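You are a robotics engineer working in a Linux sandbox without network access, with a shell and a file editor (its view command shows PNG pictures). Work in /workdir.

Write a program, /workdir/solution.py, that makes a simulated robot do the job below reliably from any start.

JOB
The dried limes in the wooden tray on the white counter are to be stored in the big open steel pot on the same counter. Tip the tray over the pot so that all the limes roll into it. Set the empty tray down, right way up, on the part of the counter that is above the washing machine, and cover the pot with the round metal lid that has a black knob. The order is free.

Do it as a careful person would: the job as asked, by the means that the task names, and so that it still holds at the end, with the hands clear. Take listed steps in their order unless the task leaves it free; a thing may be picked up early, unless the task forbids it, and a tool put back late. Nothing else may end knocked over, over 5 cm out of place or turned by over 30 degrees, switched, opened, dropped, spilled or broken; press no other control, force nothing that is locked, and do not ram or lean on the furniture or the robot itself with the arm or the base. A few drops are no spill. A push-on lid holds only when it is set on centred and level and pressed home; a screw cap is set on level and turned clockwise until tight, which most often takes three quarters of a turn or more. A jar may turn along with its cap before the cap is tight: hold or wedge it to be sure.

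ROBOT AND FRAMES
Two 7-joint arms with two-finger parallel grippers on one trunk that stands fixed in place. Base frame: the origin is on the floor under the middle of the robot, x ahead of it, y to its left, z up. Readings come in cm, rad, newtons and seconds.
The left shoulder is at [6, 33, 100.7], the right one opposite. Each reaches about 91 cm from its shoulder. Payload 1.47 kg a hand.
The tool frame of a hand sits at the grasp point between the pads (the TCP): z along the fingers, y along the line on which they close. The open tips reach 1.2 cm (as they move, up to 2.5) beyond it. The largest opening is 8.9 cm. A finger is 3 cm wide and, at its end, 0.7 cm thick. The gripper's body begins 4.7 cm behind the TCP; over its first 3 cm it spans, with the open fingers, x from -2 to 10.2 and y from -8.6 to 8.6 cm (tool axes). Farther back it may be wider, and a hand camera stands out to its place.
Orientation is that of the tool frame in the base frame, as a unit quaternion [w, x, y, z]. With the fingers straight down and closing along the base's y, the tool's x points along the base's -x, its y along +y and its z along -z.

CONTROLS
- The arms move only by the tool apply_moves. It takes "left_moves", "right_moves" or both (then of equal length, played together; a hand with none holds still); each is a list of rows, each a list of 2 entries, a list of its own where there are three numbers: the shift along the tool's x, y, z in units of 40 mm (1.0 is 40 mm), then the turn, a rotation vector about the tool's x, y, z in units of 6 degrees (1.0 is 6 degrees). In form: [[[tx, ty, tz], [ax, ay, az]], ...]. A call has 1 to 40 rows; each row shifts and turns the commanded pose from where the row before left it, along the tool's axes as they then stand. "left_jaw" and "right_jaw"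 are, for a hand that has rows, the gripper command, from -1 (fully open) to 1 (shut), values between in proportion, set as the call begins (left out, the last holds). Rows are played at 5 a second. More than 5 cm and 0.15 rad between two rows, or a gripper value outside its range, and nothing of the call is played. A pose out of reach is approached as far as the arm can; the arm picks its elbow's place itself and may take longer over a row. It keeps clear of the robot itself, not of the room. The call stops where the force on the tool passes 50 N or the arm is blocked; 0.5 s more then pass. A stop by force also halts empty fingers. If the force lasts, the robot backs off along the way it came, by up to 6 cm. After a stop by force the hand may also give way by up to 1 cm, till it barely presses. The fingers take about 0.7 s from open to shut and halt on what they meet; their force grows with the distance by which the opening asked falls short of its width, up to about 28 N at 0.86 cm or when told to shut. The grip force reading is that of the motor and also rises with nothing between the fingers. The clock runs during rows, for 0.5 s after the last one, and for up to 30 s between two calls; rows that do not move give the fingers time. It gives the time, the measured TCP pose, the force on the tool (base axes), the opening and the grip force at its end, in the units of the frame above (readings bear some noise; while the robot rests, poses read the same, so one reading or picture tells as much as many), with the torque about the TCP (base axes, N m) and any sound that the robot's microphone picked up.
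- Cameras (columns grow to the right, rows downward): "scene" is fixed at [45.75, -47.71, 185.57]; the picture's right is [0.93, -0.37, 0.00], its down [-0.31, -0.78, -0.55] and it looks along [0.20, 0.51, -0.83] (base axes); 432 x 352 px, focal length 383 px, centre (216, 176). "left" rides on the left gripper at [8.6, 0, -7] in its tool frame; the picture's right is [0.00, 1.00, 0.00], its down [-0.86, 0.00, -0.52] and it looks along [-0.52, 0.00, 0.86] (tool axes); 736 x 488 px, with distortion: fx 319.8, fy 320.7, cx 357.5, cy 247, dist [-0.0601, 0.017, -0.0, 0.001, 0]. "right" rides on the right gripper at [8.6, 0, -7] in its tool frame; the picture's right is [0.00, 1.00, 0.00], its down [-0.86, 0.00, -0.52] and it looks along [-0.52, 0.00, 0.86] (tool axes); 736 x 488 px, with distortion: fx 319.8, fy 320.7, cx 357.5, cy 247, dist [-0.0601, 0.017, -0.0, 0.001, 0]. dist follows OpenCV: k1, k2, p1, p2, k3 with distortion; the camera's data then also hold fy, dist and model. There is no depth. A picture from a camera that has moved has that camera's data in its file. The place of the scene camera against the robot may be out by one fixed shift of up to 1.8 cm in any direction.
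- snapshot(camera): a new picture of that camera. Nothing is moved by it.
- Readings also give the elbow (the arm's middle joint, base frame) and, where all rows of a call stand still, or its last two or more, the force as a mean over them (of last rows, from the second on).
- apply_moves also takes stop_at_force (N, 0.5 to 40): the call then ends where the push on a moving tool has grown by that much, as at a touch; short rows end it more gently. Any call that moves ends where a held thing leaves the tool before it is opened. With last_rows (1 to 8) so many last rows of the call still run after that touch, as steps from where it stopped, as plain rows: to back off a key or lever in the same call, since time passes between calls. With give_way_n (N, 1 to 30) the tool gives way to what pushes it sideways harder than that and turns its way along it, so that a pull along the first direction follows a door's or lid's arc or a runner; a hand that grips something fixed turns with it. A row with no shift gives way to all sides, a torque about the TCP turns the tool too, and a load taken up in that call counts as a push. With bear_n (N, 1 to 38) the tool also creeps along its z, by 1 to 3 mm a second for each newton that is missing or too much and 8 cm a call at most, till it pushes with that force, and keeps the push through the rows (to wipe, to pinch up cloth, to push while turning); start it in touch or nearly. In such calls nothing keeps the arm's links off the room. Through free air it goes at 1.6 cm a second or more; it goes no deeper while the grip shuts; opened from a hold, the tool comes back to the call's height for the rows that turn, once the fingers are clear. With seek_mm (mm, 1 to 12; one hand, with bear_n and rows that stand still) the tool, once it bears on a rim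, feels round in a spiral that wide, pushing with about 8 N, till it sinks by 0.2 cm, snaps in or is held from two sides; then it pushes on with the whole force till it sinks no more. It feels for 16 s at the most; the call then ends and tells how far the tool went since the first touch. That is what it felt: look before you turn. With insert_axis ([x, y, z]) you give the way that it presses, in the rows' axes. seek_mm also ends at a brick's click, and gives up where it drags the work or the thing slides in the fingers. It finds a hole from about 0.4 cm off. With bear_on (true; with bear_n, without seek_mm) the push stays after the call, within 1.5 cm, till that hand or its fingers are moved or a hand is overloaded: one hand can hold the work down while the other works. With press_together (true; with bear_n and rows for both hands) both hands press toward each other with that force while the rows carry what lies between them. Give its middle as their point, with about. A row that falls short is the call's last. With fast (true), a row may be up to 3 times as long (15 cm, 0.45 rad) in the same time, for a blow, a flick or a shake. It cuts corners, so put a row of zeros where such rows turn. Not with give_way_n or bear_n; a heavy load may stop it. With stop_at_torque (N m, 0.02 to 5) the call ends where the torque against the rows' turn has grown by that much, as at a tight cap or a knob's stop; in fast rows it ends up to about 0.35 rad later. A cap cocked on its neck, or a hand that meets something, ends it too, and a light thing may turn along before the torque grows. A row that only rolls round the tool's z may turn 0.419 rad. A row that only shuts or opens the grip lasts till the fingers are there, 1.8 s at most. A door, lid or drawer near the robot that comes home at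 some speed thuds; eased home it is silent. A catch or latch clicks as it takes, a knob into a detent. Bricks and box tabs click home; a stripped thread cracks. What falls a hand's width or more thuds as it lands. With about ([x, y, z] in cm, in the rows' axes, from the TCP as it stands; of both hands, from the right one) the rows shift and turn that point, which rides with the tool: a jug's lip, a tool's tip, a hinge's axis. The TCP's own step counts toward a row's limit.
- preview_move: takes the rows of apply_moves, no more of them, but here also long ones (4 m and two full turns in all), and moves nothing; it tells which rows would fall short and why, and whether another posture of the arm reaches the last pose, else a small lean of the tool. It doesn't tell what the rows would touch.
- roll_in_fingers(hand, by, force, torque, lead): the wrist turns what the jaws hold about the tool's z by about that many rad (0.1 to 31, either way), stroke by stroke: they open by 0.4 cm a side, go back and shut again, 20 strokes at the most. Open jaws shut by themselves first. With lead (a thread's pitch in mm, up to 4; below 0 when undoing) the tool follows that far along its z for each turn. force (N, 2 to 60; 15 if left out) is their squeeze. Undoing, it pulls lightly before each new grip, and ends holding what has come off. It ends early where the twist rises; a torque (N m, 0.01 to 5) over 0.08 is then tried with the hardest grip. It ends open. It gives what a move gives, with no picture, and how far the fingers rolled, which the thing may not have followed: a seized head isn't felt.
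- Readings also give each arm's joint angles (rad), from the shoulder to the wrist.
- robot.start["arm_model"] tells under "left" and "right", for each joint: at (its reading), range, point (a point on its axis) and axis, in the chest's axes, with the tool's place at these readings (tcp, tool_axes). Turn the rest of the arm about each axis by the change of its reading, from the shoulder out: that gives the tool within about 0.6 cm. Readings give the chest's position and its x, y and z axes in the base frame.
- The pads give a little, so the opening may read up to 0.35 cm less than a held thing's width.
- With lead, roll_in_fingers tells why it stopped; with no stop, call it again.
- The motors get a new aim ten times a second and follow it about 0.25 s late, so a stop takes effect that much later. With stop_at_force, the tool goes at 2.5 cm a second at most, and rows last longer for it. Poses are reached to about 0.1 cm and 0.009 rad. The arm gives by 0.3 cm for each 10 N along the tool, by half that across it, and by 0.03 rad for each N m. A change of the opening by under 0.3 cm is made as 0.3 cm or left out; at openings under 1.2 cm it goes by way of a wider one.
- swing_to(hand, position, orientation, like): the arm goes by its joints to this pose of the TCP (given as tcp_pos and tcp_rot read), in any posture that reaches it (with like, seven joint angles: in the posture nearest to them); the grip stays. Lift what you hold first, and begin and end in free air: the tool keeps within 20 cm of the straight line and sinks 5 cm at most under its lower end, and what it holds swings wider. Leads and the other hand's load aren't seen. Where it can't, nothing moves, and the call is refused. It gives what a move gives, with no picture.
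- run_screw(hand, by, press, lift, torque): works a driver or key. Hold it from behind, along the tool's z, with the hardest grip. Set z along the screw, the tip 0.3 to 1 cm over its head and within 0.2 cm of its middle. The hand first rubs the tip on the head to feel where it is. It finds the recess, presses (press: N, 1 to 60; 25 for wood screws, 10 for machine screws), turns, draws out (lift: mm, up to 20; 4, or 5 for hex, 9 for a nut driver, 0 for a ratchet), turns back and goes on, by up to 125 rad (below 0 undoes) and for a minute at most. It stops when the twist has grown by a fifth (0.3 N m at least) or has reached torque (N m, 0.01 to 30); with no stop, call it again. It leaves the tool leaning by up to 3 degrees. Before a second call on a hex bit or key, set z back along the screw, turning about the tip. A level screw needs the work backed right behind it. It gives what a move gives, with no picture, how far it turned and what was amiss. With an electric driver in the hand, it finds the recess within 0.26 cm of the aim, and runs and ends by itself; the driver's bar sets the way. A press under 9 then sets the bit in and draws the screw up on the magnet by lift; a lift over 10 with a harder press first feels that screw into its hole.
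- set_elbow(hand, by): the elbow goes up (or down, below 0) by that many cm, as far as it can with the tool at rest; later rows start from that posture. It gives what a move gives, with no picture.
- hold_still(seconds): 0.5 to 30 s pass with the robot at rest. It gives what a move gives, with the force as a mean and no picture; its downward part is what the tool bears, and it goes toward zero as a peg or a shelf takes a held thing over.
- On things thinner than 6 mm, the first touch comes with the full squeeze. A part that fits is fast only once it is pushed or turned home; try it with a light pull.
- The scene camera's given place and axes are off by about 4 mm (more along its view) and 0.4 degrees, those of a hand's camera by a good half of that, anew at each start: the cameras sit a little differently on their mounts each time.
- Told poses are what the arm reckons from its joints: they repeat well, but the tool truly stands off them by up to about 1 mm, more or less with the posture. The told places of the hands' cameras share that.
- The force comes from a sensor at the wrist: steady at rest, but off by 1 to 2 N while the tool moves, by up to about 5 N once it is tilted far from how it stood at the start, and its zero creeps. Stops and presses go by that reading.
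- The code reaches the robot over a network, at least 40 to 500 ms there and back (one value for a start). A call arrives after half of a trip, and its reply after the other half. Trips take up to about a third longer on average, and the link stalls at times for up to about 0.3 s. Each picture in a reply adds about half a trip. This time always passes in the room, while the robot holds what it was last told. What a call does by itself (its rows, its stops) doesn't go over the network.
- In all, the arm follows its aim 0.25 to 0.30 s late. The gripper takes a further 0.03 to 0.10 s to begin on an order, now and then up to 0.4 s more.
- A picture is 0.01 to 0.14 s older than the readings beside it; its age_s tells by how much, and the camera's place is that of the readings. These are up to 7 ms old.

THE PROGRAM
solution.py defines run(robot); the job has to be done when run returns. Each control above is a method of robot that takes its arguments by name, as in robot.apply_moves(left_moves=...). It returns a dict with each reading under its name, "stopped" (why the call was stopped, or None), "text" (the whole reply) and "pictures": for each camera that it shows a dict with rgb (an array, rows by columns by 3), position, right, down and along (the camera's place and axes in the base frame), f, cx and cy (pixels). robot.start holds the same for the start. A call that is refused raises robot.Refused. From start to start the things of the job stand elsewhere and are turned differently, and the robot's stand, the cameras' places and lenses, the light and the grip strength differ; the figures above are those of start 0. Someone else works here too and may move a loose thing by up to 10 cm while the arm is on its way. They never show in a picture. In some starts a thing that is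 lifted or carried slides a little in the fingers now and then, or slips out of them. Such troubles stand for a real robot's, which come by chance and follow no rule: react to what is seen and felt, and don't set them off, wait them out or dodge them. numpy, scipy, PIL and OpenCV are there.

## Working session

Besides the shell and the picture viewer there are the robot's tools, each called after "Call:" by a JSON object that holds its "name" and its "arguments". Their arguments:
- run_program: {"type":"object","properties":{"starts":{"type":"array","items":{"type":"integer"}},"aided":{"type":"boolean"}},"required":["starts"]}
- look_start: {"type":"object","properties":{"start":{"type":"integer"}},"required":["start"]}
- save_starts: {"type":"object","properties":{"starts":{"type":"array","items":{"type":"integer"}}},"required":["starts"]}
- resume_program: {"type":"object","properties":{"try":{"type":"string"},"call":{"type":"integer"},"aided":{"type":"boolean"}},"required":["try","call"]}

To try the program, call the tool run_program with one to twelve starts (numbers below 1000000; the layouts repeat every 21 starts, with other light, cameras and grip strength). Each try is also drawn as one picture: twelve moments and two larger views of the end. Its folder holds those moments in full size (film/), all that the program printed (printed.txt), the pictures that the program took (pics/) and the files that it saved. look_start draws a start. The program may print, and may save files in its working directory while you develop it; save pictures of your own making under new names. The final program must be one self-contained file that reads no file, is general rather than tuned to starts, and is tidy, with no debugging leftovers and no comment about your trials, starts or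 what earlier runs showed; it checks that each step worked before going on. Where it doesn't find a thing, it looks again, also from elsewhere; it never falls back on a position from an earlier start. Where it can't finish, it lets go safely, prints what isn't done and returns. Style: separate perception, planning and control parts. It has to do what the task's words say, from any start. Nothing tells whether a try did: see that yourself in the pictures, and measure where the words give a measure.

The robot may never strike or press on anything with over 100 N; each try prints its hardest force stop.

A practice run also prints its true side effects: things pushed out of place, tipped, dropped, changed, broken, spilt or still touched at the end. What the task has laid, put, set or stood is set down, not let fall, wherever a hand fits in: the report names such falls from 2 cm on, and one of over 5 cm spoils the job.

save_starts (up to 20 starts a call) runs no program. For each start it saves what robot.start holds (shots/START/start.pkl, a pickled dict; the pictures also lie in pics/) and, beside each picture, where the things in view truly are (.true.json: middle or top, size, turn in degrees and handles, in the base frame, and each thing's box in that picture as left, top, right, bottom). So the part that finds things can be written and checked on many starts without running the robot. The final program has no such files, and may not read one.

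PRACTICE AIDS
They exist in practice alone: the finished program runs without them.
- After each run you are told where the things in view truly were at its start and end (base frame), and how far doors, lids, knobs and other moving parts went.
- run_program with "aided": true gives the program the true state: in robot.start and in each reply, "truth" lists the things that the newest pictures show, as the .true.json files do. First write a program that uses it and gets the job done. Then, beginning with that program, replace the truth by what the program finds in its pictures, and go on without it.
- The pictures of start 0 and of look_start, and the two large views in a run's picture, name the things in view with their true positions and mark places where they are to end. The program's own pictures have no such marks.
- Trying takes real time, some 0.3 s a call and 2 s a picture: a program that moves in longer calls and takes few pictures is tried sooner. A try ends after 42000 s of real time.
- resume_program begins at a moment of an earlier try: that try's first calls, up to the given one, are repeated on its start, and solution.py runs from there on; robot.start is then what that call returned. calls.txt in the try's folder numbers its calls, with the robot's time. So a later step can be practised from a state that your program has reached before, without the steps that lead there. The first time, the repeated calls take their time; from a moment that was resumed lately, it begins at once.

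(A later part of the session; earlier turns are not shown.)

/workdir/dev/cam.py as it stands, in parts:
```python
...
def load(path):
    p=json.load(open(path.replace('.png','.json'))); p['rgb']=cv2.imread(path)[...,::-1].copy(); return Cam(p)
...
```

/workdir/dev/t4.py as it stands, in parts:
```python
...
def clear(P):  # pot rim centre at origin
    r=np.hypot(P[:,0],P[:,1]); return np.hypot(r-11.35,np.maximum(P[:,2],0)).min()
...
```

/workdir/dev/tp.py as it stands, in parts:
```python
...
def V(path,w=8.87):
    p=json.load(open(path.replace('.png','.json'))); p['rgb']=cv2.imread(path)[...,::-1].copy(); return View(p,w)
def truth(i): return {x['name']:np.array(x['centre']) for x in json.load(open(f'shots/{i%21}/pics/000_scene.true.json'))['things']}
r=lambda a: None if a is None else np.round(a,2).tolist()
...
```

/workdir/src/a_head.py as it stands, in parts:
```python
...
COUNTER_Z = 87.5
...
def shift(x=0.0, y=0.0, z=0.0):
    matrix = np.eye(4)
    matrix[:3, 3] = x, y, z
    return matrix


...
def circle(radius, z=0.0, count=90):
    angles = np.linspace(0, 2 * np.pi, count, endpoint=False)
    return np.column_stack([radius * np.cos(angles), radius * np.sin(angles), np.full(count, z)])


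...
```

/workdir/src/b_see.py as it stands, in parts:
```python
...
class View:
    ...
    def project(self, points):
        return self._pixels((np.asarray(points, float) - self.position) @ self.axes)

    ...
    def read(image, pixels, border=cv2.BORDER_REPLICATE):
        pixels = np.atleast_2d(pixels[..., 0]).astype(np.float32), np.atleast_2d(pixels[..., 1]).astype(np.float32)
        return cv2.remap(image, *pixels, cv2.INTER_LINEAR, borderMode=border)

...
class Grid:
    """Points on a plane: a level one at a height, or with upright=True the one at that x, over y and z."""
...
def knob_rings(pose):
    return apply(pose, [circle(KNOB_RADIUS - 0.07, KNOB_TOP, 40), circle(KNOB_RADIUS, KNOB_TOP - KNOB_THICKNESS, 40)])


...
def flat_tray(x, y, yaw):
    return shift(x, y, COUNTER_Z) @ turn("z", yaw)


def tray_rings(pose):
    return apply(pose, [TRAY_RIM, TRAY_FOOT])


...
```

```bash
cd /workdir; cat dev/kin.py dev/ctl.py dev/e2.py dev/tp.py dev/e6.py
```

```text
import numpy as np
from scipy.spatial.transform import Rotation as Rot
def rv(v): return Rot.from_rotvec(v).as_matrix()
def lg(R): return Rot.from_matrix(R).as_rotvec()
def Rz(a): return rv([0,0,np.radians(a)])
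def Ry(a): return rv([0,np.radians(a),0])
def Rx(a): return rv([np.radians(a),0,0])
def q2m(q): return Rot.from_quat([q[1],q[2],q[3],q[0]]).as_matrix()
def m2q(R): x,y,z,w=Rot.from_matrix(R).as_quat(); return [float(w),float(x),float(y),float(z)]
def skew(a): return np.array([[0,-a[2],a[1]],[a[2],0,-a[0]],[-a[1],a[0],0]])
class Kin:
    def __init__(s,start,side):
        m=start['arm_model'][side]; c=np.array(start['chest position']); A=np.array(start['chest axes']).T
        s.at=np.array(m['at']); s.lo,s.hi=np.array(m['range']).T
        s.pt=np.array(m['point'])@A.T+c; ax=np.array(m['axis'])@A.T; s.ax=ax/np.linalg.norm(ax,axis=1,keepdims=True)
        s.p0=A@np.array(m['tcp'])+c; s.R0=Rot.from_matrix(A@np.array(m['tool_axes']).T).as_matrix()
        s.K=[skew(a) for a in s.ax]; s.K2=[k@k for k in s.K]
    def fk(s,q):
        R=np.eye(3); t=np.zeros(3); P=[];A=[]
        for i in range(7):
            P.append(R@s.pt[i]+t); A.append(R@s.ax[i])
            d=q[i]-s.at[i]; r=np.eye(3)+np.sin(d)*s.K[i]+(1-np.cos(d))*s.K2[i]
            t=t+R@(s.pt[i]-r@s.pt[i]); R=R@r
        return R@s.p0+t,R@s.R0,np.array(P),np.array(A)
    def ik(s,p,R,q,it=60,margin=0.05):
        q=np.array(q,float)
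        for _ in range(it):
            pp,RR,P,A=s.fk(q)
            e=np.r_[(p-pp)/30,lg(R@RR.T)]
            if np.linalg.norm(e)<1e-3: break
            J=np.vstack([np.cross(A,pp-P).T/30,A.T])
            dq=J.T@np.linalg.solve(J@J.T+2e-3*np.eye(6),e)
            q=np.clip(q+dq*min(1,0.4/np.abs(dq).max()),s.lo+margin,s.hi-margin)
        return q,np.linalg.norm(e)*30
DOWN=np.diag([-1.,1,-1])
class Arm:
    def __init__(s,robot,side):
        s.robot=robot; s.side=side; s.kin=Kin(robot.start,side); s.take(robot.start)
    def take(s,r):
        s.r=r; s.p=np.array(r[s.side+'_tcp_pos']); s.R=q2m(r[s.side+'_tcp_rot']); s.q=np.array(r[s.side+'_joint angles'])
        s.f=np.array(r.get(s.side+'_mean force',r[s.side+'_contact_force'])); s.m=np.array(r[s.side+'_moment']); s.w=r[s.side+'_gripper_width']
        return r
    def log(s,tag=''):
        print(tag,s.r['t'],s.p.round(1),'f',s.f,'m',s.m,'w',s.w,s.r[s.side+'_gripper_force'],s.r['stopped'],s.r.get('sound',''))
    def path(s,poses,step=3.0,ang=6,**kw):
        rows=[];p,R=s.p,s.R
        for p1,R1 in poses:
            p1=np.array(p1,float); w=lg(R.T@R1); n=int(max(1,np.ceil(np.linalg.norm(p1-p)/step),np.ceil(np.degrees(np.linalg.norm(w))/ang)))
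            for i in range(n):
                rows.append([((R@rv(w*i/n)).T@(p1-p)/n/4).tolist(),(np.degrees(w)/n/6).tolist()])
            p,R=p1,R1
        for i in range(0,len(rows),40):
            s.take(s.robot.apply_moves(**{s.side+'_moves':rows[i:i+40]},**kw))
            if s.r['stopped']: break
        return s.r
    def go(s,p,R=None,**kw): return s.path([(p,s.R if R is None else R)],**kw)
    def jaw(s,v,n=4): return s.take(s.robot.apply_moves(**{s.side+'_moves':[[[0,0,0],[0,0,0]]]*n,s.side+'_jaw':v}))
    def swing(s,p,R,like=None):
        kw={} if like is None else {'like':[float(x) for x in like]}
        return s.take(s.robot.swing_to(hand=s.side,position=[float(x) for x in p],orientation=m2q(R),**kw))
    def snap(s): return s.robot.snapshot(camera=s.side)['pictures'][s.side]
def look(eye,target,up=(0,0,1)):
    a=np.array(target,float)-eye; a/=np.linalg.norm(a); r=np.cross(a,up); r/=np.linalg.norm(r); d=np.cross(a,r)
    C=np.array([[0,1,0],[-.856,0,-.518],[-.518,0,.856]]).T
    R=Rot.from_matrix(np.c_[r,d,a]@C.T).as_matrix()
    return np.array(eye)-R@[8.6,0,-7],R
def tr(r,name): return [t for t in r['truth'] if t['name']==name]
def run(robot):
    L=Arm(robot,'left');R=Arm(robot,'right')
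    tray=np.array(tr(robot.start,'dried lime tray')[0]['centre'])-[0,0,2]; pot=np.array(tr(robot.start,'festive pot')[0]['centre'])+[0,0,6.5]
    p,Rr=look(np.array([60,-35,132.]),pot+[0,8,0])
    q,e=R.kin.ik(p,Rr,[0,0,0,1.5,0,1.5,0]);print(q,e)
    R.go([35,-30,127]);R.swing(p,Rr,q);R.log()
    G=Rx(-FL)@Ry(-25)@Rz(180)@DOWN; g=np.array([-0.5,13.25,3.3])
    pre=tray+g+[0,0,15]
    q,e=L.kin.ik(pre,G,[0,0,0,1.5,0,1.0,0]);print(q,e)
    L.go([42,40,127]);L.swing(pre,G,q);L.jaw(0.4)
    tray=np.array(tr(robot.snapshot(camera='left'),'dried lime tray')[0]['centre'])-[0,0,2];print(tray)
    L.go(tray+g+[0,0,5]);L.go(tray+g,step=.6,stop_at_force=6);L.log('down');L.snap()
    L.jaw(1,6);L.log('shut');L.snap()
    L.go(L.p+[0,0,3],step=.5);L.jaw(1,4);L.log('lift');s=R.snap();L.snap()
    print(tr(robot.snapshot(camera='scene'),'dried lime tray'))
    L.go(L.p+[0,0,12],step=1.2);L.jaw(1,4);L.log('lift');print(tr(robot.snapshot(camera='scene'),'dried lime tray'))
    if L.w<0.1: return
    TH=[0,30,60,90,105,120,130];PSI=[-90,-95,-120,-135,-140,-145,-145];DIP=[5,4,1,-4,-4.5,-3,-1];BACK=[5,5,4,2,2,2,2]
    phi=np.radians(50);u=np.array([-np.sin(phi),-np.cos(phi)]);lip=np.array([-10.3,-12.8,4])
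    def pose(th):
        psi,dip,back=[np.interp(th,TH,a) for a in (PSI,DIP,BACK)]
        T=Rz(psi)@Ry(th)@Rz(-np.degrees(np.arctan2(u[1],u[0])))
        o=pot-Rz(psi)[:,0]*back+[0,0,dip+1]-T@lip
        return o+T@g,T@G
    L.path([pose(0)],step=1.5,ang=3);L.log('over')
    if L.w<0.1: return
    t0=0
    for t1 in (15,30,45,60,75,85,95,105,115,125):
        L.path([pose(t) for t in np.arange(t0+1.5,t1+.1,1.5)]+[pose(t1)],step=1.5,ang=3);t0=t1;L.log(f'th{t1}')
        r=robot.snapshot(camera='right');print('  ',[(t['centre'],t['tilt']) for t in tr(r,'dried lime tray')],sorted(round(t['centre'][2]) for t in tr(r,'dried lime')))
        if L.r['stopped']: return
    L.snap()
FL=0
import sys,glob,json,pickle,time
exec(open('src/a_head.py').read()+open('src/b_see.py').read())
def V(path,w=8.87):
    p=json.load(open(path.replace('.png','.json'))); p['rgb']=cv2.imread(path)[...,::-1].copy(); return View(p,w)
def truth(i): return {x['name']:np.array(x['centre']) for x in json.load(open(f'shots/{i%21}/pics/000_scene.true.json'))['things']}
r=lambda a: None if a is None else np.round(a,2).tolist()
if __name__=='__main__':
    for d in sorted(glob.glob('runs/012_*')):
        T=truth(int(d.split('start')[1])); print(d)
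        for k,f in enumerate(sorted(x for x in glob.glob(d+'/pics/*.png') if '000_' not in x)):
            t0=time.time();v=V(f,2.2 if k==3 else 8.87); p=find_pot(v); t=find_tray(v); l=find_lid(v,COUNTER_Z)
            print('  ',k,'pot',r(None if p is None else p[:2]-T['festive pot'][:2]),'tray',r(None if t is None else [*(t[:2,3]-T['dried lime tray'][:2]),yaw_of(t)]),'lid',r(None if l is None else l[:2]),r(find_lid(v,POT_RIM_Z)) or '')
    print(time.time()-t0)
    for i in range(20):
        o=[]
        for c in('right','left'):
            t0=time.time();w=find_washer(V(f'shots/{i}/pics/000_{c}.png')); o.append(r(None if w is None else np.array(w)-truth(i)['festive pot'][:2]))
        print(o,end=' ')
    print(time.time()-t0)
import json
def tr(r,name): return [t for t in r['truth'] if t['name']==name]
def hand(az,tilt): return Rz(az)@Ry(-tilt)@Rz(180)@DOWN
def run(robot):
    L=Arm(robot,'left');R=Arm(robot,'right')
    tray=np.array(tr(robot.start,'dried lime tray')[0]['centre'])-[0,0,2]; pot=np.array(tr(robot.start,'festive pot')[0]['centre'])+[0,0,6.5]
    for A,eye in ((R,[48,-14,132]),(L,[48,26,132])):
        Rt=hand(0,55);p=np.array(eye)-Rt@[8.6,0,-7]
        q,e=A.kin.ik(p,Rt,[0,-.5,0,2.,0,.6,0]);A.swing(p,Rt,q);A.log()
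    T=[]
    def snap(A): r=robot.snapshot(camera=A.side);T.append(r['truth'])
    snap(L);snap(R)
    L.go(tray+[-3,4,24],hand(0,40));snap(L);L.go(tray+[-.5,13.25,12],hand(0,28),left_jaw=.5);snap(L)
    L.go([45,35,122],hand(0,55))
    R.go(pot+[-12,-6,16],hand(25,58));snap(R)
    R.go(pot+[-14,-23,2],hand(10,58));snap(R)
    json.dump(T,open('truth.json','w'))
    print([ (t['name'],t['centre']) for t in T[-1] if t['name']!='dried lime'])
```

```bash
cd /workdir; cat dev/mont.py; python3 dev/mont.py v/a.png 2 1.0 $(ls runs/012_start4/pics/*.png | grep -v 000_); ls runs/012_start4/pics/; nproc; free -g
```

```text
import sys,cv2,numpy as np,os
# mont.py out cols scale files...
out,cols,sc=sys.argv[1],int(sys.argv[2]),float(sys.argv[3])
ims=[]
for f in sys.argv[4:]:
    im=cv2.imread(f); im=cv2.resize(im,(int(736*sc),int(736*sc*im.shape[0]/im.shape[1])),interpolation=cv2.INTER_AREA if 736*sc<im.shape[1] else cv2.INTER_CUBIC)
    cv2.putText(im,f.split('/')[1][:14]+' '+os.path.basename(f)[:-4],(3,14),0,0.45,(0,255,0),1); ims.append(im)
h=max(i.shape[0] for i in ims); ims=[cv2.copyMakeBorder(i,0,h-i.shape[0],0,0,0) for i in ims]
while len(ims)%cols: ims.append(np.zeros_like(ims[0]))
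cv2.imwrite(out,np.vstack([np.hstack(ims[i:i+cols]) for i in range(0,len(ims),cols)]))
000_left.json
000_left.png
000_right.json
000_right.png
000_scene.json
000_scene.png
004_left.json
004_left.png
005_right.json
005_right.png
007_left.json
007_left.png
009_left.json
009_left.png
013_right.json
013_right.png
015_right.json
015_right.png
2
               total        used        free      shared  buff/cache   available
Mem:               3           0           3           0           0           3
Swap:              0           0           0
```

View /workdir/v/a.png

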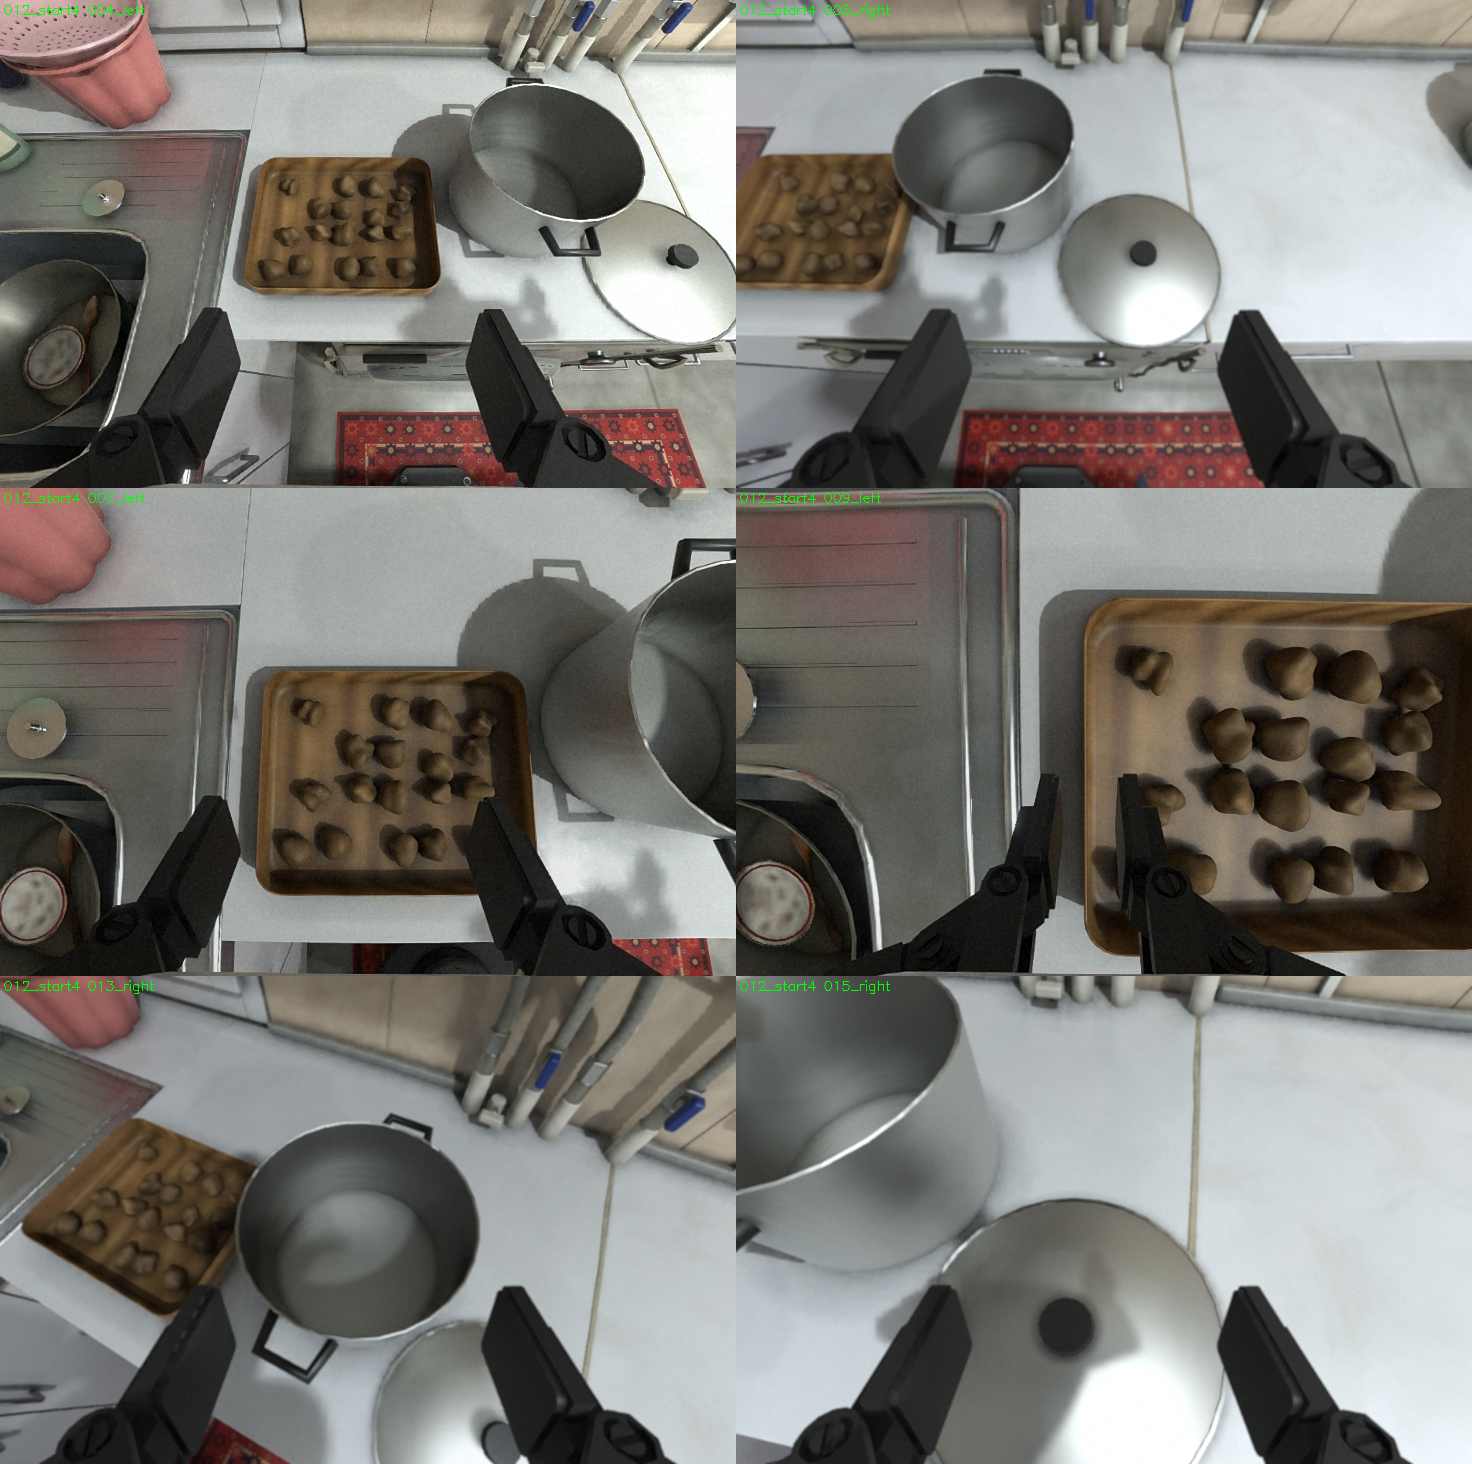

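View /workdir/start0/pics/000_scene.png

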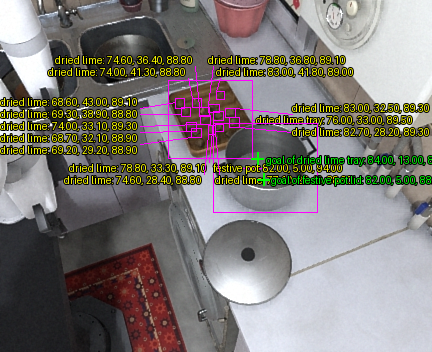

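```bash
cd /workdir; cat > /tmp/c.py <<'E'
import json,glob,numpy as np
for i in range(20):
    T=json.load(open(f'shots/{i}/pics/000_scene.true.json'))['things']
    tr=[t for t in T if t['name']=='dried lime tray']
    L=np.array([t['centre'] for t in T if t['name']=='dried lime'])
    print(i,len(L),[t['name'] for t in T if t['name']!='dried lime'], np.round((L-tr[0]['centre']).max(0),1) if len(L) and tr else '')
for d in sorted(glob.glob('runs/012_*')):
    T=json.load(open(d+'/truth.json')); print(d,[sum(t['name']=='dried lime' for t in x) for x in T])
print([t for t in T[0] if t['name']!='dried lime'],T[0][-1])
E
python3 /tmp/c.py; python3 dev/mont.py v/a.png 3 0.66 runs/012_start*/pics/009_left.png
```

```text
0 14 ['dried lime tray', 'festive pot'] [ 7.  10.  -0.2]
1 14 ['dried lime tray', 'festive pot'] [ 7.  10.  -0.2]
2 14 ['dried lime tray', 'festive pot'] [ 7.  10.  -0.2]
3 14 ['dried lime tray', 'festive pot'] [ 7.  10.  -0.2]
4 14 ['dried lime tray', 'festive pot'] [ 7.  10.  -0.2]
5 14 ['dried lime tray', 'festive pot'] [ 7.  10.  -0.2]
6 14 ['dried lime tray', 'festive pot'] [ 7.  10.  -0.2]
7 14 ['dried lime tray', 'festive pot'] [ 7.  10.  -0.2]
8 14 ['dried lime tray', 'festive pot'] [ 7.  10.  -0.2]
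9 14 ['dried lime tray', 'festive pot'] [ 7.  10.  -0.2]
10 14 ['dried lime tray', 'festive pot'] [ 7.  10.  -0.2]
11 14 ['dried lime tray', 'festive pot'] [ 7.  10.  -0.2]
12 14 ['dried lime tray', 'festive pot'] [ 7.  10.  -0.2]
13 14 ['dried lime tray', 'festive pot'] [ 7.  10.  -0.2]
14 14 ['dried lime tray', 'festive pot'] [ 7.  10.  -0.2]
15 14 ['dried lime tray', 'festive pot'] [ 7.  10.  -0.2]
16 14 ['dried lime tray', 'festive pot'] [ 7.  10.  -0.2]
17 14 ['dried lime tray', 'festive pot'] [ 7.  10.  -0.2]
18 14 ['dried lime tray', 'festive pot'] [ 7.  10.  -0.2]
19 14 ['dried lime tray', 'festive pot'] [ 7.  10.  -0.2]
runs/012_start1 [14, 14, 14, 14, 14, 14]
runs/012_start14 [14, 14, 14, 14, 14, 14]
runs/012_start16 [14, 14, 14, 14, 14, 14]
runs/012_start4 [14, 14, 14, 14, 14, 14]
runs/012_start5 [14, 14, 14, 14, 14, 14]
runs/012_start7 [14, 14, 14, 14, 14, 14]
[{'name': 'dried lime tray', 'centre': [76.0, 33.0, 89.5], 'size': [22.0, 27.0, 4.0], 'yaw': 0.0, 'tilt': 0, 'foot_top_z': [87.5, 91.5]}, {'name': 'festive pot', 'centre': [82.0, 5.0, 94.0], 'size': [30.5, 23.0, 13.0], 'yaw': 0.0, 'tilt': 0, 'foot_top_z': [87.5, 100.5]}] {'name': 'dried lime', 'centre': [69.2, 29.2, 88.9], 'size': [3.3, 3.0, 2.8], 'yaw': -179.0, 'tilt': 34, 'foot_top_z': [86.7, 91.0]}
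```

View /workdir/v/a.png

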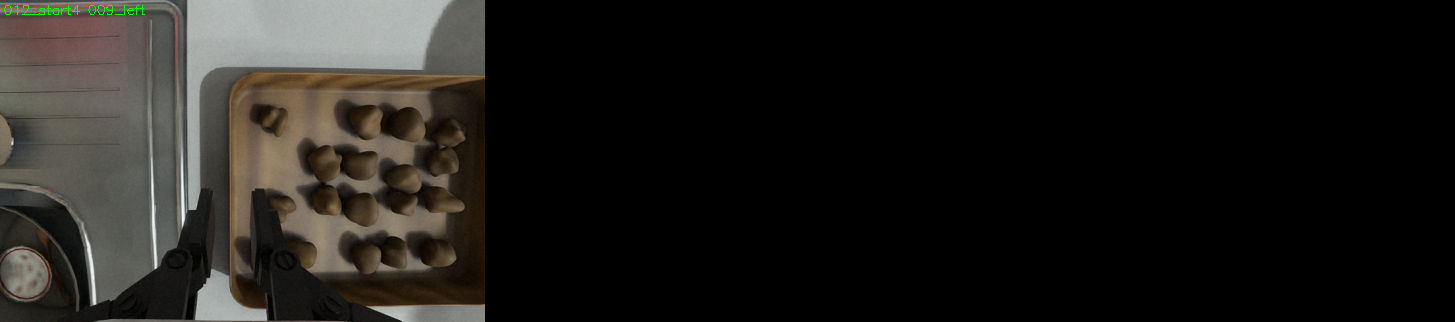

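```bash
cd /workdir; python3 dev/mont.py v/a.png 3 0.66 $(for d in runs/012_start*; do ls $d/pics/*_left.png | tail -1; done); cat runs/011_start1/printed.txt | tail -40; ls runs/011_start1 runs/011_start1/pics
```

```text
[ 0.19756538  0.1740745  -0.64007208  1.73734943  1.63174672  1.68962445
 -1.87927598] 0.008489471118451287
 5.0 [ 62.3 -28.4 123.3] f [-1.1  0.7  1.8] m [-0.3   0.16 -0.2 ] w 8.88 0.0 None 
[-0.12548112  0.30258048 -0.12279335  1.54940371  0.17659129  0.87251995
 -0.31991599] 0.00977304883054223
[71.  33.  87.5]
down 18.0 [70.5 46.3 90.8] f [-0.1  0.3  0. ] m [-0.04  0.   -0.02] w 2.69 0.0 None 
shut 20.4 [70.5 46.3 90.8] f [-0.26  0.65 -0.09] m [ 0.   -0.04 -0.07] w 0.29 25.2 None 
lift 23.9 [70.5 46.3 93.8] f [-0.28  0.22 -3.95] m [ 0.49 -0.01 -0.03] w 0.31 25.3 None 
[{'name': 'dried lime tray', 'centre': [71.1, 33.0, 92.3], 'size': [22.0, 27.0, 4.0], 'yaw': 0.0, 'tilt': 1, 'foot_top_z': [90.0, 94.5]}]
lift 28.7 [ 70.5  46.3 105.8] f [-0.22  0.32 -3.99] m [ 0.48 -0.01 -0.02] w 0.31 25.4 None 
[{'name': 'dried lime tray', 'centre': [71.1, 33.0, 104.3], 'size': [22.0, 27.0, 4.0], 'yaw': 0.0, 'tilt': 1, 'foot_top_z': [102.0, 106.5]}]
over 33.0 [ 63.3  34.3 105.9] f [ 0.   0.3 -4.1] m [ 0.31  0.38 -0.04] w 0.31 25.0 None 
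th15 35.8 [ 64.6  34.1 111.6] f [-0.3  0.3 -4.1] m [ 0.32  0.36 -0.07] w 0.31 25.4 None 
   [([74.9, 26.4, 107.9], 16)] [104, 104, 105, 105, 105, 106, 106, 106, 108, 108, 108, 108, 108, 110]
th30 38.9 [ 65.6  32.4 117. ] f [-0.3  0.1 -4.2] m [ 0.37  0.35 -0.08] w 0.31 25.7 None 
   [([75.6, 25.3, 111.6], 30)] [105, 105, 106, 106, 107, 107, 107, 108, 108, 108, 108, 109, 109, 110]
th45 41.9 [ 70.6  30.2 120.7] f [ 0.2  0.1 -3.9] m [ 0.34  0.34 -0.06] w 0.31 25.4 None 
   [([79.2, 22.6, 113.8], 45)] [105, 105, 105, 107, 107, 107, 108, 109, 109, 109, 109, 110, 111, 111]
th60 44.9 [ 73.6  26.3 123.1] f [-0.3  0.1 -4. ] m [ 0.33  0.29 -0.1 ] w 0.31 25.2 None 
   [([81.3, 18.8, 115.2], 60)] [104, 105, 105, 107, 107, 107, 108, 109, 109, 109, 110, 111, 111, 112]
th75 48.0 [ 72.3  21.2 123.3] f [ 0.  -0.2 -3.7] m [ 0.26  0.32 -0.03] w 0.31 25.4 None 
   [([80.2, 14.3, 115.1], 75)] [89, 89, 89, 89, 102, 104, 104, 106, 106, 106, 108, 108, 109, 111]
th85 50.2 [ 70.3  18.  122.4] f [-0.2  0.1 -4. ] m [ 0.26  0.29 -0.07] w 0.31 25.6 None 
   [([78.4, 11.5, 114.1], 84)] [89, 89, 89, 89, 89, 89, 101, 102, 103, 104, 104, 104, 106, 107]
th95 52.6 [ 68.2  15.4 121.5] f [ 0.  -0.3 -3.7] m [ 0.18  0.3  -0.01] w 0.31 25.4 None 
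   [([76.8, 9.2, 113.5], 95)] [89, 89, 89, 89, 89, 89, 89, 89, 89, 100, 102, 102, 104, 105]
th105 55.0 [ 65.4  13.1 120.6] f [ 0.   0.  -3.3] m [ 0.16  0.28 -0.04] w 0.31 24.9 None 
   [([74.7, 7.3, 113.1], 105)] [89, 89, 89, 89, 89, 89, 89, 89, 89, 89, 89, 89, 89, 90]
th115 57.3 [ 62.8  11.5 120.3] f [-0.2 -0.2 -3.1] m [ 0.13  0.35 -0.02] w 0.31 25.5 None 
   [([72.7, 5.9, 113.5], 115)] [89, 89, 89, 89, 89, 89, 89, 89, 89, 89, 89, 89, 89, 89]
th125 59.5 [ 59.8   9.7 119.7] f [ 0.1 -0.2 -3.3] m [ 0.1   0.31 -0.01] w 0.31 25.5 None 
   [([70.5, 4.5, 113.7], 125)] [89, 89, 89, 89, 89, 89, 89, 89, 89, 89, 89, 89, 89, 89]
runs/011_start1:
calls.txt
film
film.png
pics
printed.txt
solution.py

runs/011_start1/pics:
000_left.json
000_left.png
000_right.json
000_right.png
000_scene.json
000_scene.png
008_left.json
008_left.png
012_left.json
012_left.png
014_left.json
014_left.png
018_right.json
018_right.png
019_left.json
019_left.png
020_scene.json
020_scene.png
023_scene.json
023_scene.png
027_right.json
027_right.png
029_right.json
029_right.png
032_right.json
032_right.png
034_right.json
034_right.png
037_right.json
037_right.png
039_right.json
039_right.png
041_right.json
041_right.png
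044_right.json
044_right.png
046_right.json
046_right.png
048_right.json
048_right.png
049_left.json
049_left.png
```

View /workdir/v/a.png

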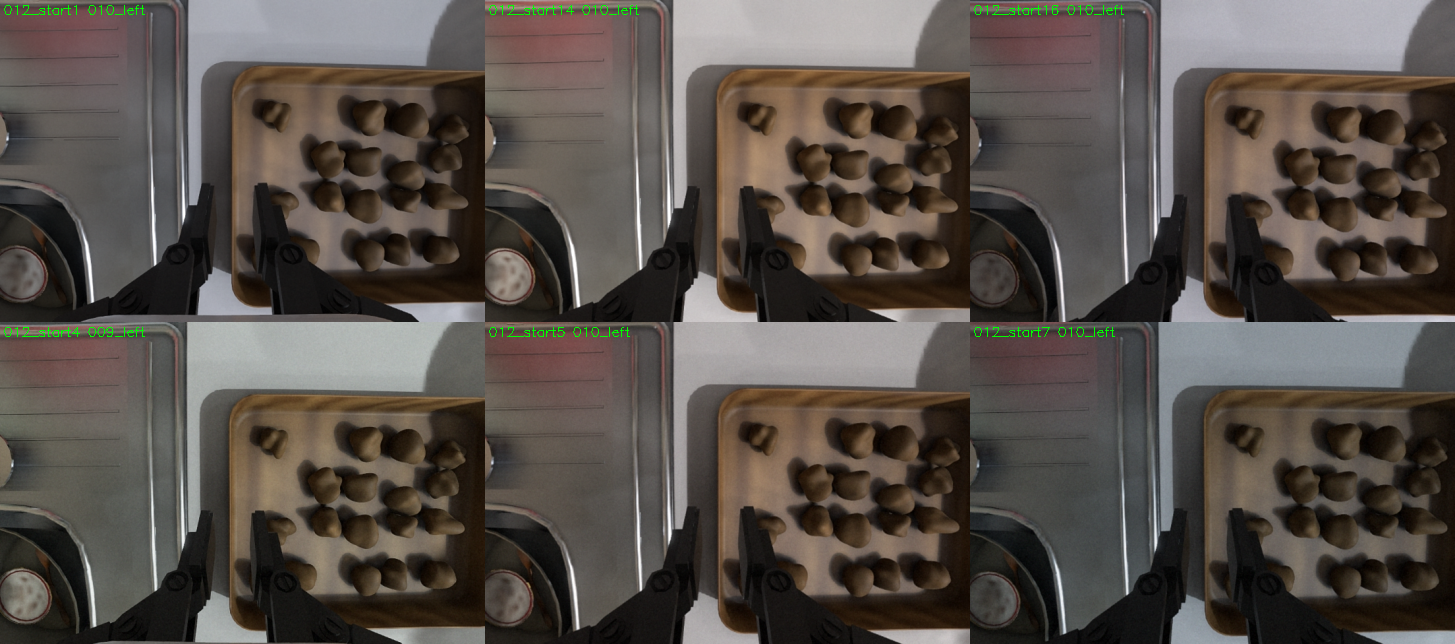

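```bash
cd /workdir; python3 dev/mont.py v/a.png 3 0.66 runs/011_start1/pics/{018,027,032,034,037,039,041,044,048}_right.png
```

```text
(no output)
```

View /workdir/v/a.png

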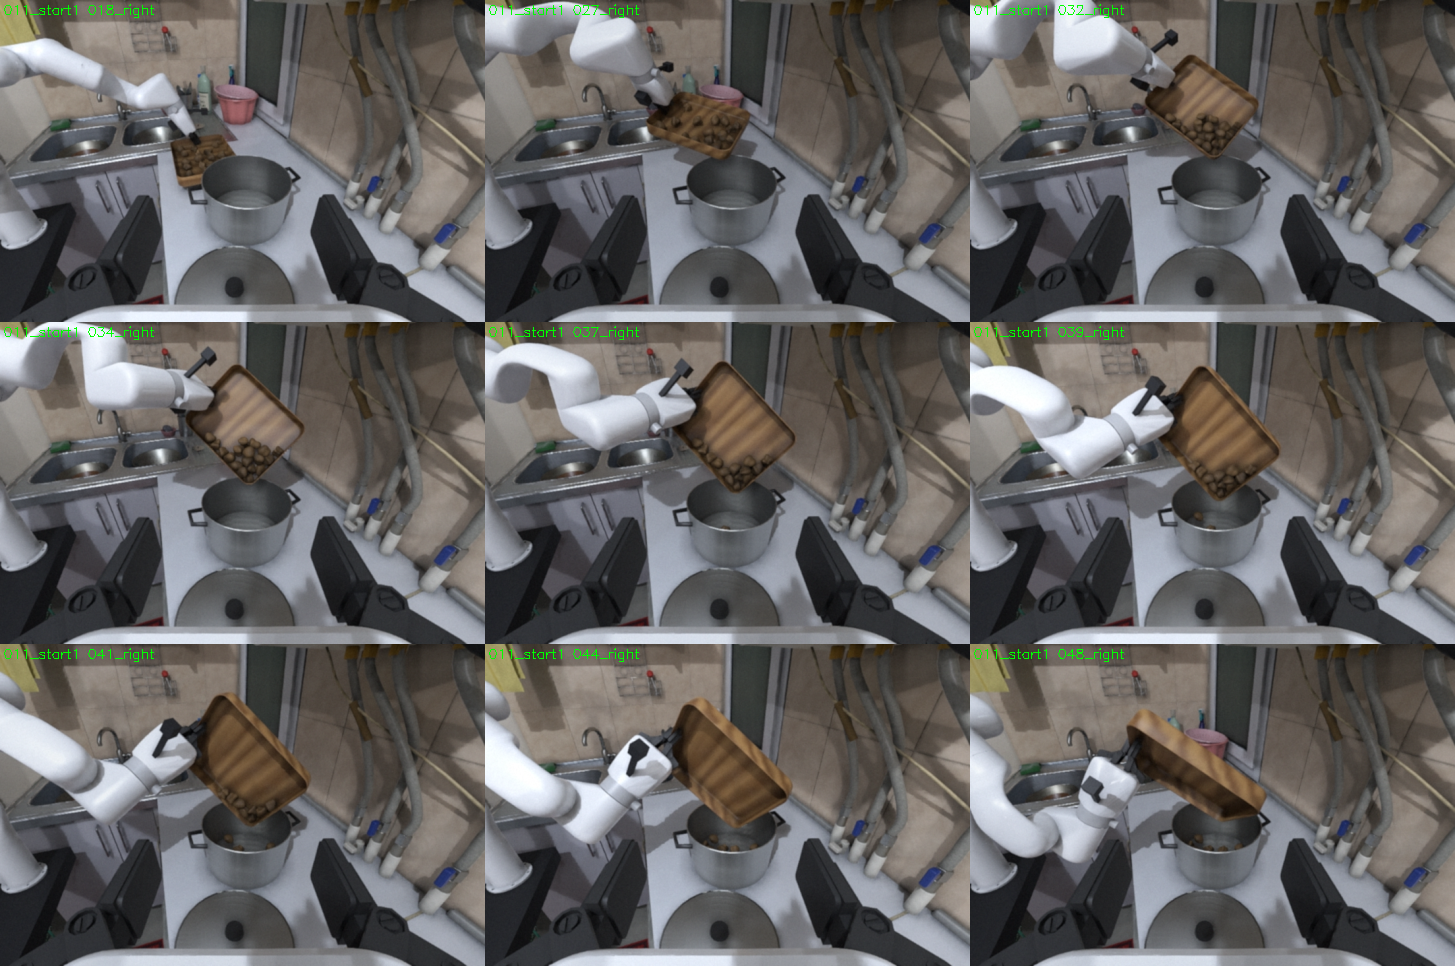

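```bash
cd /workdir; cat > dev/tq.py <<'E'
exec(open('dev/tp.py').read().split("if __name__")[0])
_f=fit_outline;LOG=[]
def fit_outline(*a,**k):
    f=_f(*a,**k);LOG.append((r(f.values),round(f.support,2),round(f.seen,2)));return f
_b=Grid.best
def best(s,sc):
    o=_b(s,sc);LOG.append((r(o[0][:2]),round(float(o[1]),2)));return o
Grid.best=best
for d in sorted(glob.glob('runs/012_*')):
    T=truth(int(d.split('start')[1])); print(d,T['festive pot'],T['dried lime tray'])
    fs=sorted(x for x in glob.glob(d+'/pics/*.png') if '000_' not in x)
    for k,fn in ((0,find_pot),(1,find_pot),(4,find_pot),(1,find_lid),(5,find_lid),(2,find_tray)):
        LOG.clear();v=V(fs[k]);o=fn(v,COUNTER_Z) if fn is find_lid else fn(v)
        print('  ',k,fn.__name__,o is not None,*LOG)
E
python3 dev/tq.py | sed 's/np.float64//g'
```

```text
runs/012_start1 [77.  5. 94.] [71.  33.  89.5]
   0 find_pot True ([77.4, 5.0], 0.79) ([77.15, 5.39, 11.1], (0.98), (1.0))
   1 find_pot True ([77.0, 5.0], 0.72) ([77.14, 4.96, 11.09], (0.96), (1.0))
   4 find_pot True ([77.4, 5.0], 0.72) ([77.19, 5.08, 11.08], (1.0), (1.0))
   1 find_lid True ([67.0, -15.4], 0.8) ([67.08, -15.58, 11.73], (0.9), (1.0)) ([66.79, -15.65], (1.0), (1.0))
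   5 find_lid False ([67.0, -15.8], 0.33) ([66.8, -15.61, 11.83], (0.9), (0.44)) ([66.66, -15.86], (0.57), (1.0))
   2 find_tray True ([68.66, 33.94, -89.95], (0.34), (0.69)) ([71.23, 33.18, -0.2], (0.71), (0.85))
runs/012_start14 [77.  0. 94.] [71.  28.  89.5]
   0 find_pot True ([77.0, 0.2], 0.75) ([76.81, 0.35, 11.05], (0.89), (1.0))
   1 find_pot True ([77.4, -0.2], 0.82) ([77.37, 0.07, 11.25], (0.93), (1.0))
   4 find_pot True ([77.4, -0.2], 0.78) ([77.21, -0.11, 11.27], (0.99), (1.0))
   1 find_lid True ([69.4, -22.2], 0.87) ([69.33, -22.19, 11.86], (0.94), (1.0)) ([69.02, -22.17], (1.0), (1.0))
   5 find_lid False ([69.4, -22.6], 0.4) ([68.98, -22.09, 12.08], (1.0), (0.46)) ([68.77, -22.03], (0.48), (1.0))
   2 find_tray True ([69.11, 29.51, -83.03], (0.2), (0.68)) ([71.05, 28.24, -0.09], (0.94), (0.84))
runs/012_start16 [77. 10. 94.] [71.  38.  89.5]
   0 find_pot True ([76.6, 9.8], 0.7) ([76.27, 9.85, 11.07], (0.93), (1.0))
   1 find_pot True ([76.6, 9.8], 0.75) ([76.88, 10.09, 11.22], (0.99), (1.0))
   4 find_pot True ([77.4, 9.8], 0.7) ([76.68, 10.01, 11.18], (1.0), (1.0))
   1 find_lid True ([75.0, -16.6], 0.9) ([74.97, -16.73, 11.8], (0.96), (1.0)) ([74.75, -16.77], (1.0), (1.0))
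   5 find_lid True ([75.4, -17.0], 0.71) ([75.16, -16.78, 11.74], (0.94), (0.88)) ([74.75, -16.95], (0.6), (1.0))
   2 find_tray True ([68.0, 38.71, -89.89], (0.49), (0.58)) ([70.48, 37.93, -0.1], (1.0), (0.84))
runs/012_start4 [77.  0. 94.] [71.  28.  89.5]
   0 find_pot False ([76.6, 0.2], 0.71) ([76.52, 0.45, 10.98], (0.93), (1.0))
   1 find_pot True ([77.8, 0.2], 0.88) ([77.67, 0.2, 11.46], (0.91), (1.0))
   4 find_pot True ([77.4, -0.2], 0.88) ([77.21, -0.2, 11.47], (1.0), (1.0))
   1 find_lid True ([65.4, -21.0], 0.85) ([65.14, -20.86, 12.04], (0.94), (0.96)) ([64.99, -20.89], (1.0), (1.0))
   5 find_lid True ([65.4, -20.6], 0.32) ([64.89, -20.72, 12.09], (0.97), (0.39)) ([64.82, -20.8], (0.68), (1.0))
   2 find_tray False ([68.26, 26.0, -90.3], (0.52), (0.62)) ([70.8, 28.03, -0.15], (0.54), (0.84))
runs/012_start5 [77.  5. 94.] [71.  33.  89.5]
   0 find_pot True ([77.4, 5.0], 0.82) ([77.18, 5.09, 11.18], (0.99), (1.0))
   1 find_pot True ([77.4, 4.6], 0.8) ([77.21, 4.87, 11.26], (0.99), (1.0))
   4 find_pot True ([77.4, 4.6], 0.8) ([77.05, 4.86, 11.29], (1.0), (1.0))
   1 find_lid True ([72.2, -17.0], 0.78) ([72.12, -17.13, 11.89], (0.88), (1.0)) ([71.76, -17.16], (1.0), (1.0))
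   5 find_lid False ([72.2, -17.4], 0.6) ([71.97, -16.91, 11.9], (0.94), (0.8)) ([71.44, -17.04], (0.45), (1.0))
   2 find_tray True ([68.52, 33.86, -89.62], (0.42), (0.61)) ([71.03, 33.11, 0.23], (1.0), (0.84))
runs/012_start7 [82.  5. 94.] [76.  33.  89.5]
   0 find_pot True ([82.6, 4.6], 0.87) ([82.52, 4.49, 11.3], (0.94), (1.0))
   1 find_pot True ([81.8, 4.2], 0.7) ([81.97, 4.44, 11.02], (0.92), (1.0))
   4 find_pot False ([82.6, 5.0], 0.64) ([82.05, 4.77, 11.0], (1.0), (1.0))
   1 find_lid True ([75.8, -17.4], 0.89) ([76.4, -17.23, 11.67], (0.94), (1.0)) ([76.04, -17.29], (1.0), (1.0))
   5 find_lid True ([76.2, -17.4], 0.51) ([76.34, -17.14, 11.75], (0.93), (0.79)) ([76.16, -17.21], (0.85), (1.0))
   2 find_tray True ([73.71, 33.52, -89.72], (0.38), (0.61)) ([76.18, 32.75, 0.06], (1.0), (0.85))
```

```bash
cd /workdir; cat > dev/ov.py <<'E'
exec(open('dev/tp.py').read().split("if __name__")[0])
def draw(v,sets,crop=None,sc=3,img=None):
    im=np.clip(v.rgb if img is None else img,0,255).astype(np.uint8)[...,::-1].copy()
    im[v.free<1]=(im[v.free<1]*0.6+np.array([80,0,0])*0.8).astype(np.uint8)
    im=cv2.resize(im,None,fx=sc,fy=sc,interpolation=cv2.INTER_CUBIC)
    for s,c in zip(sets,[(0,255,0),(0,0,255),(255,255,0),(255,0,255),(0,255,255)]*3):
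        for p in v.project(np.reshape(s,(-1,3))): cv2.circle(im,tuple(np.round((p+.5)*sc-.5).astype(int).tolist()),1,c,-1)
    if crop is not None:
        c=v.project(np.array(crop[0]))*sc;h=int(crop[1]*sc);im=cv2.getRectSubPix(im,(2*h,2*h),tuple(map(float,c)))
    return im
E
cat > /tmp/o.py <<'E'
exec(open('dev/ov.py').read())
fs=lambda s:sorted(x for x in glob.glob(f'runs/012_start{s}/pics/*.png') if '000_' not in x)
o=[]
for s,xy in((5,(71.97,-16.91)),(16,(75.16,-16.78)),(7,(76.34,-17.14))):
    v=V(fs(s)[5]);P=shift(*xy,COUNTER_Z);o.append(draw(v,[knob_rings(P)],((*xy,91.5),60),4))
v=V(fs(4)[2]);a=draw(v,[tray_rings(flat_tray(70.8,28.03,-.15))],None,1)
b=draw(v,[],None,1,np.dstack([v.brown*1500+50]*3))
cv2.imwrite('v/a.png',np.vstack([np.hstack(o),np.hstack([a,b])[:,:1440]]))
E
python3 /tmp/o.py
```

```text
(no output)
```

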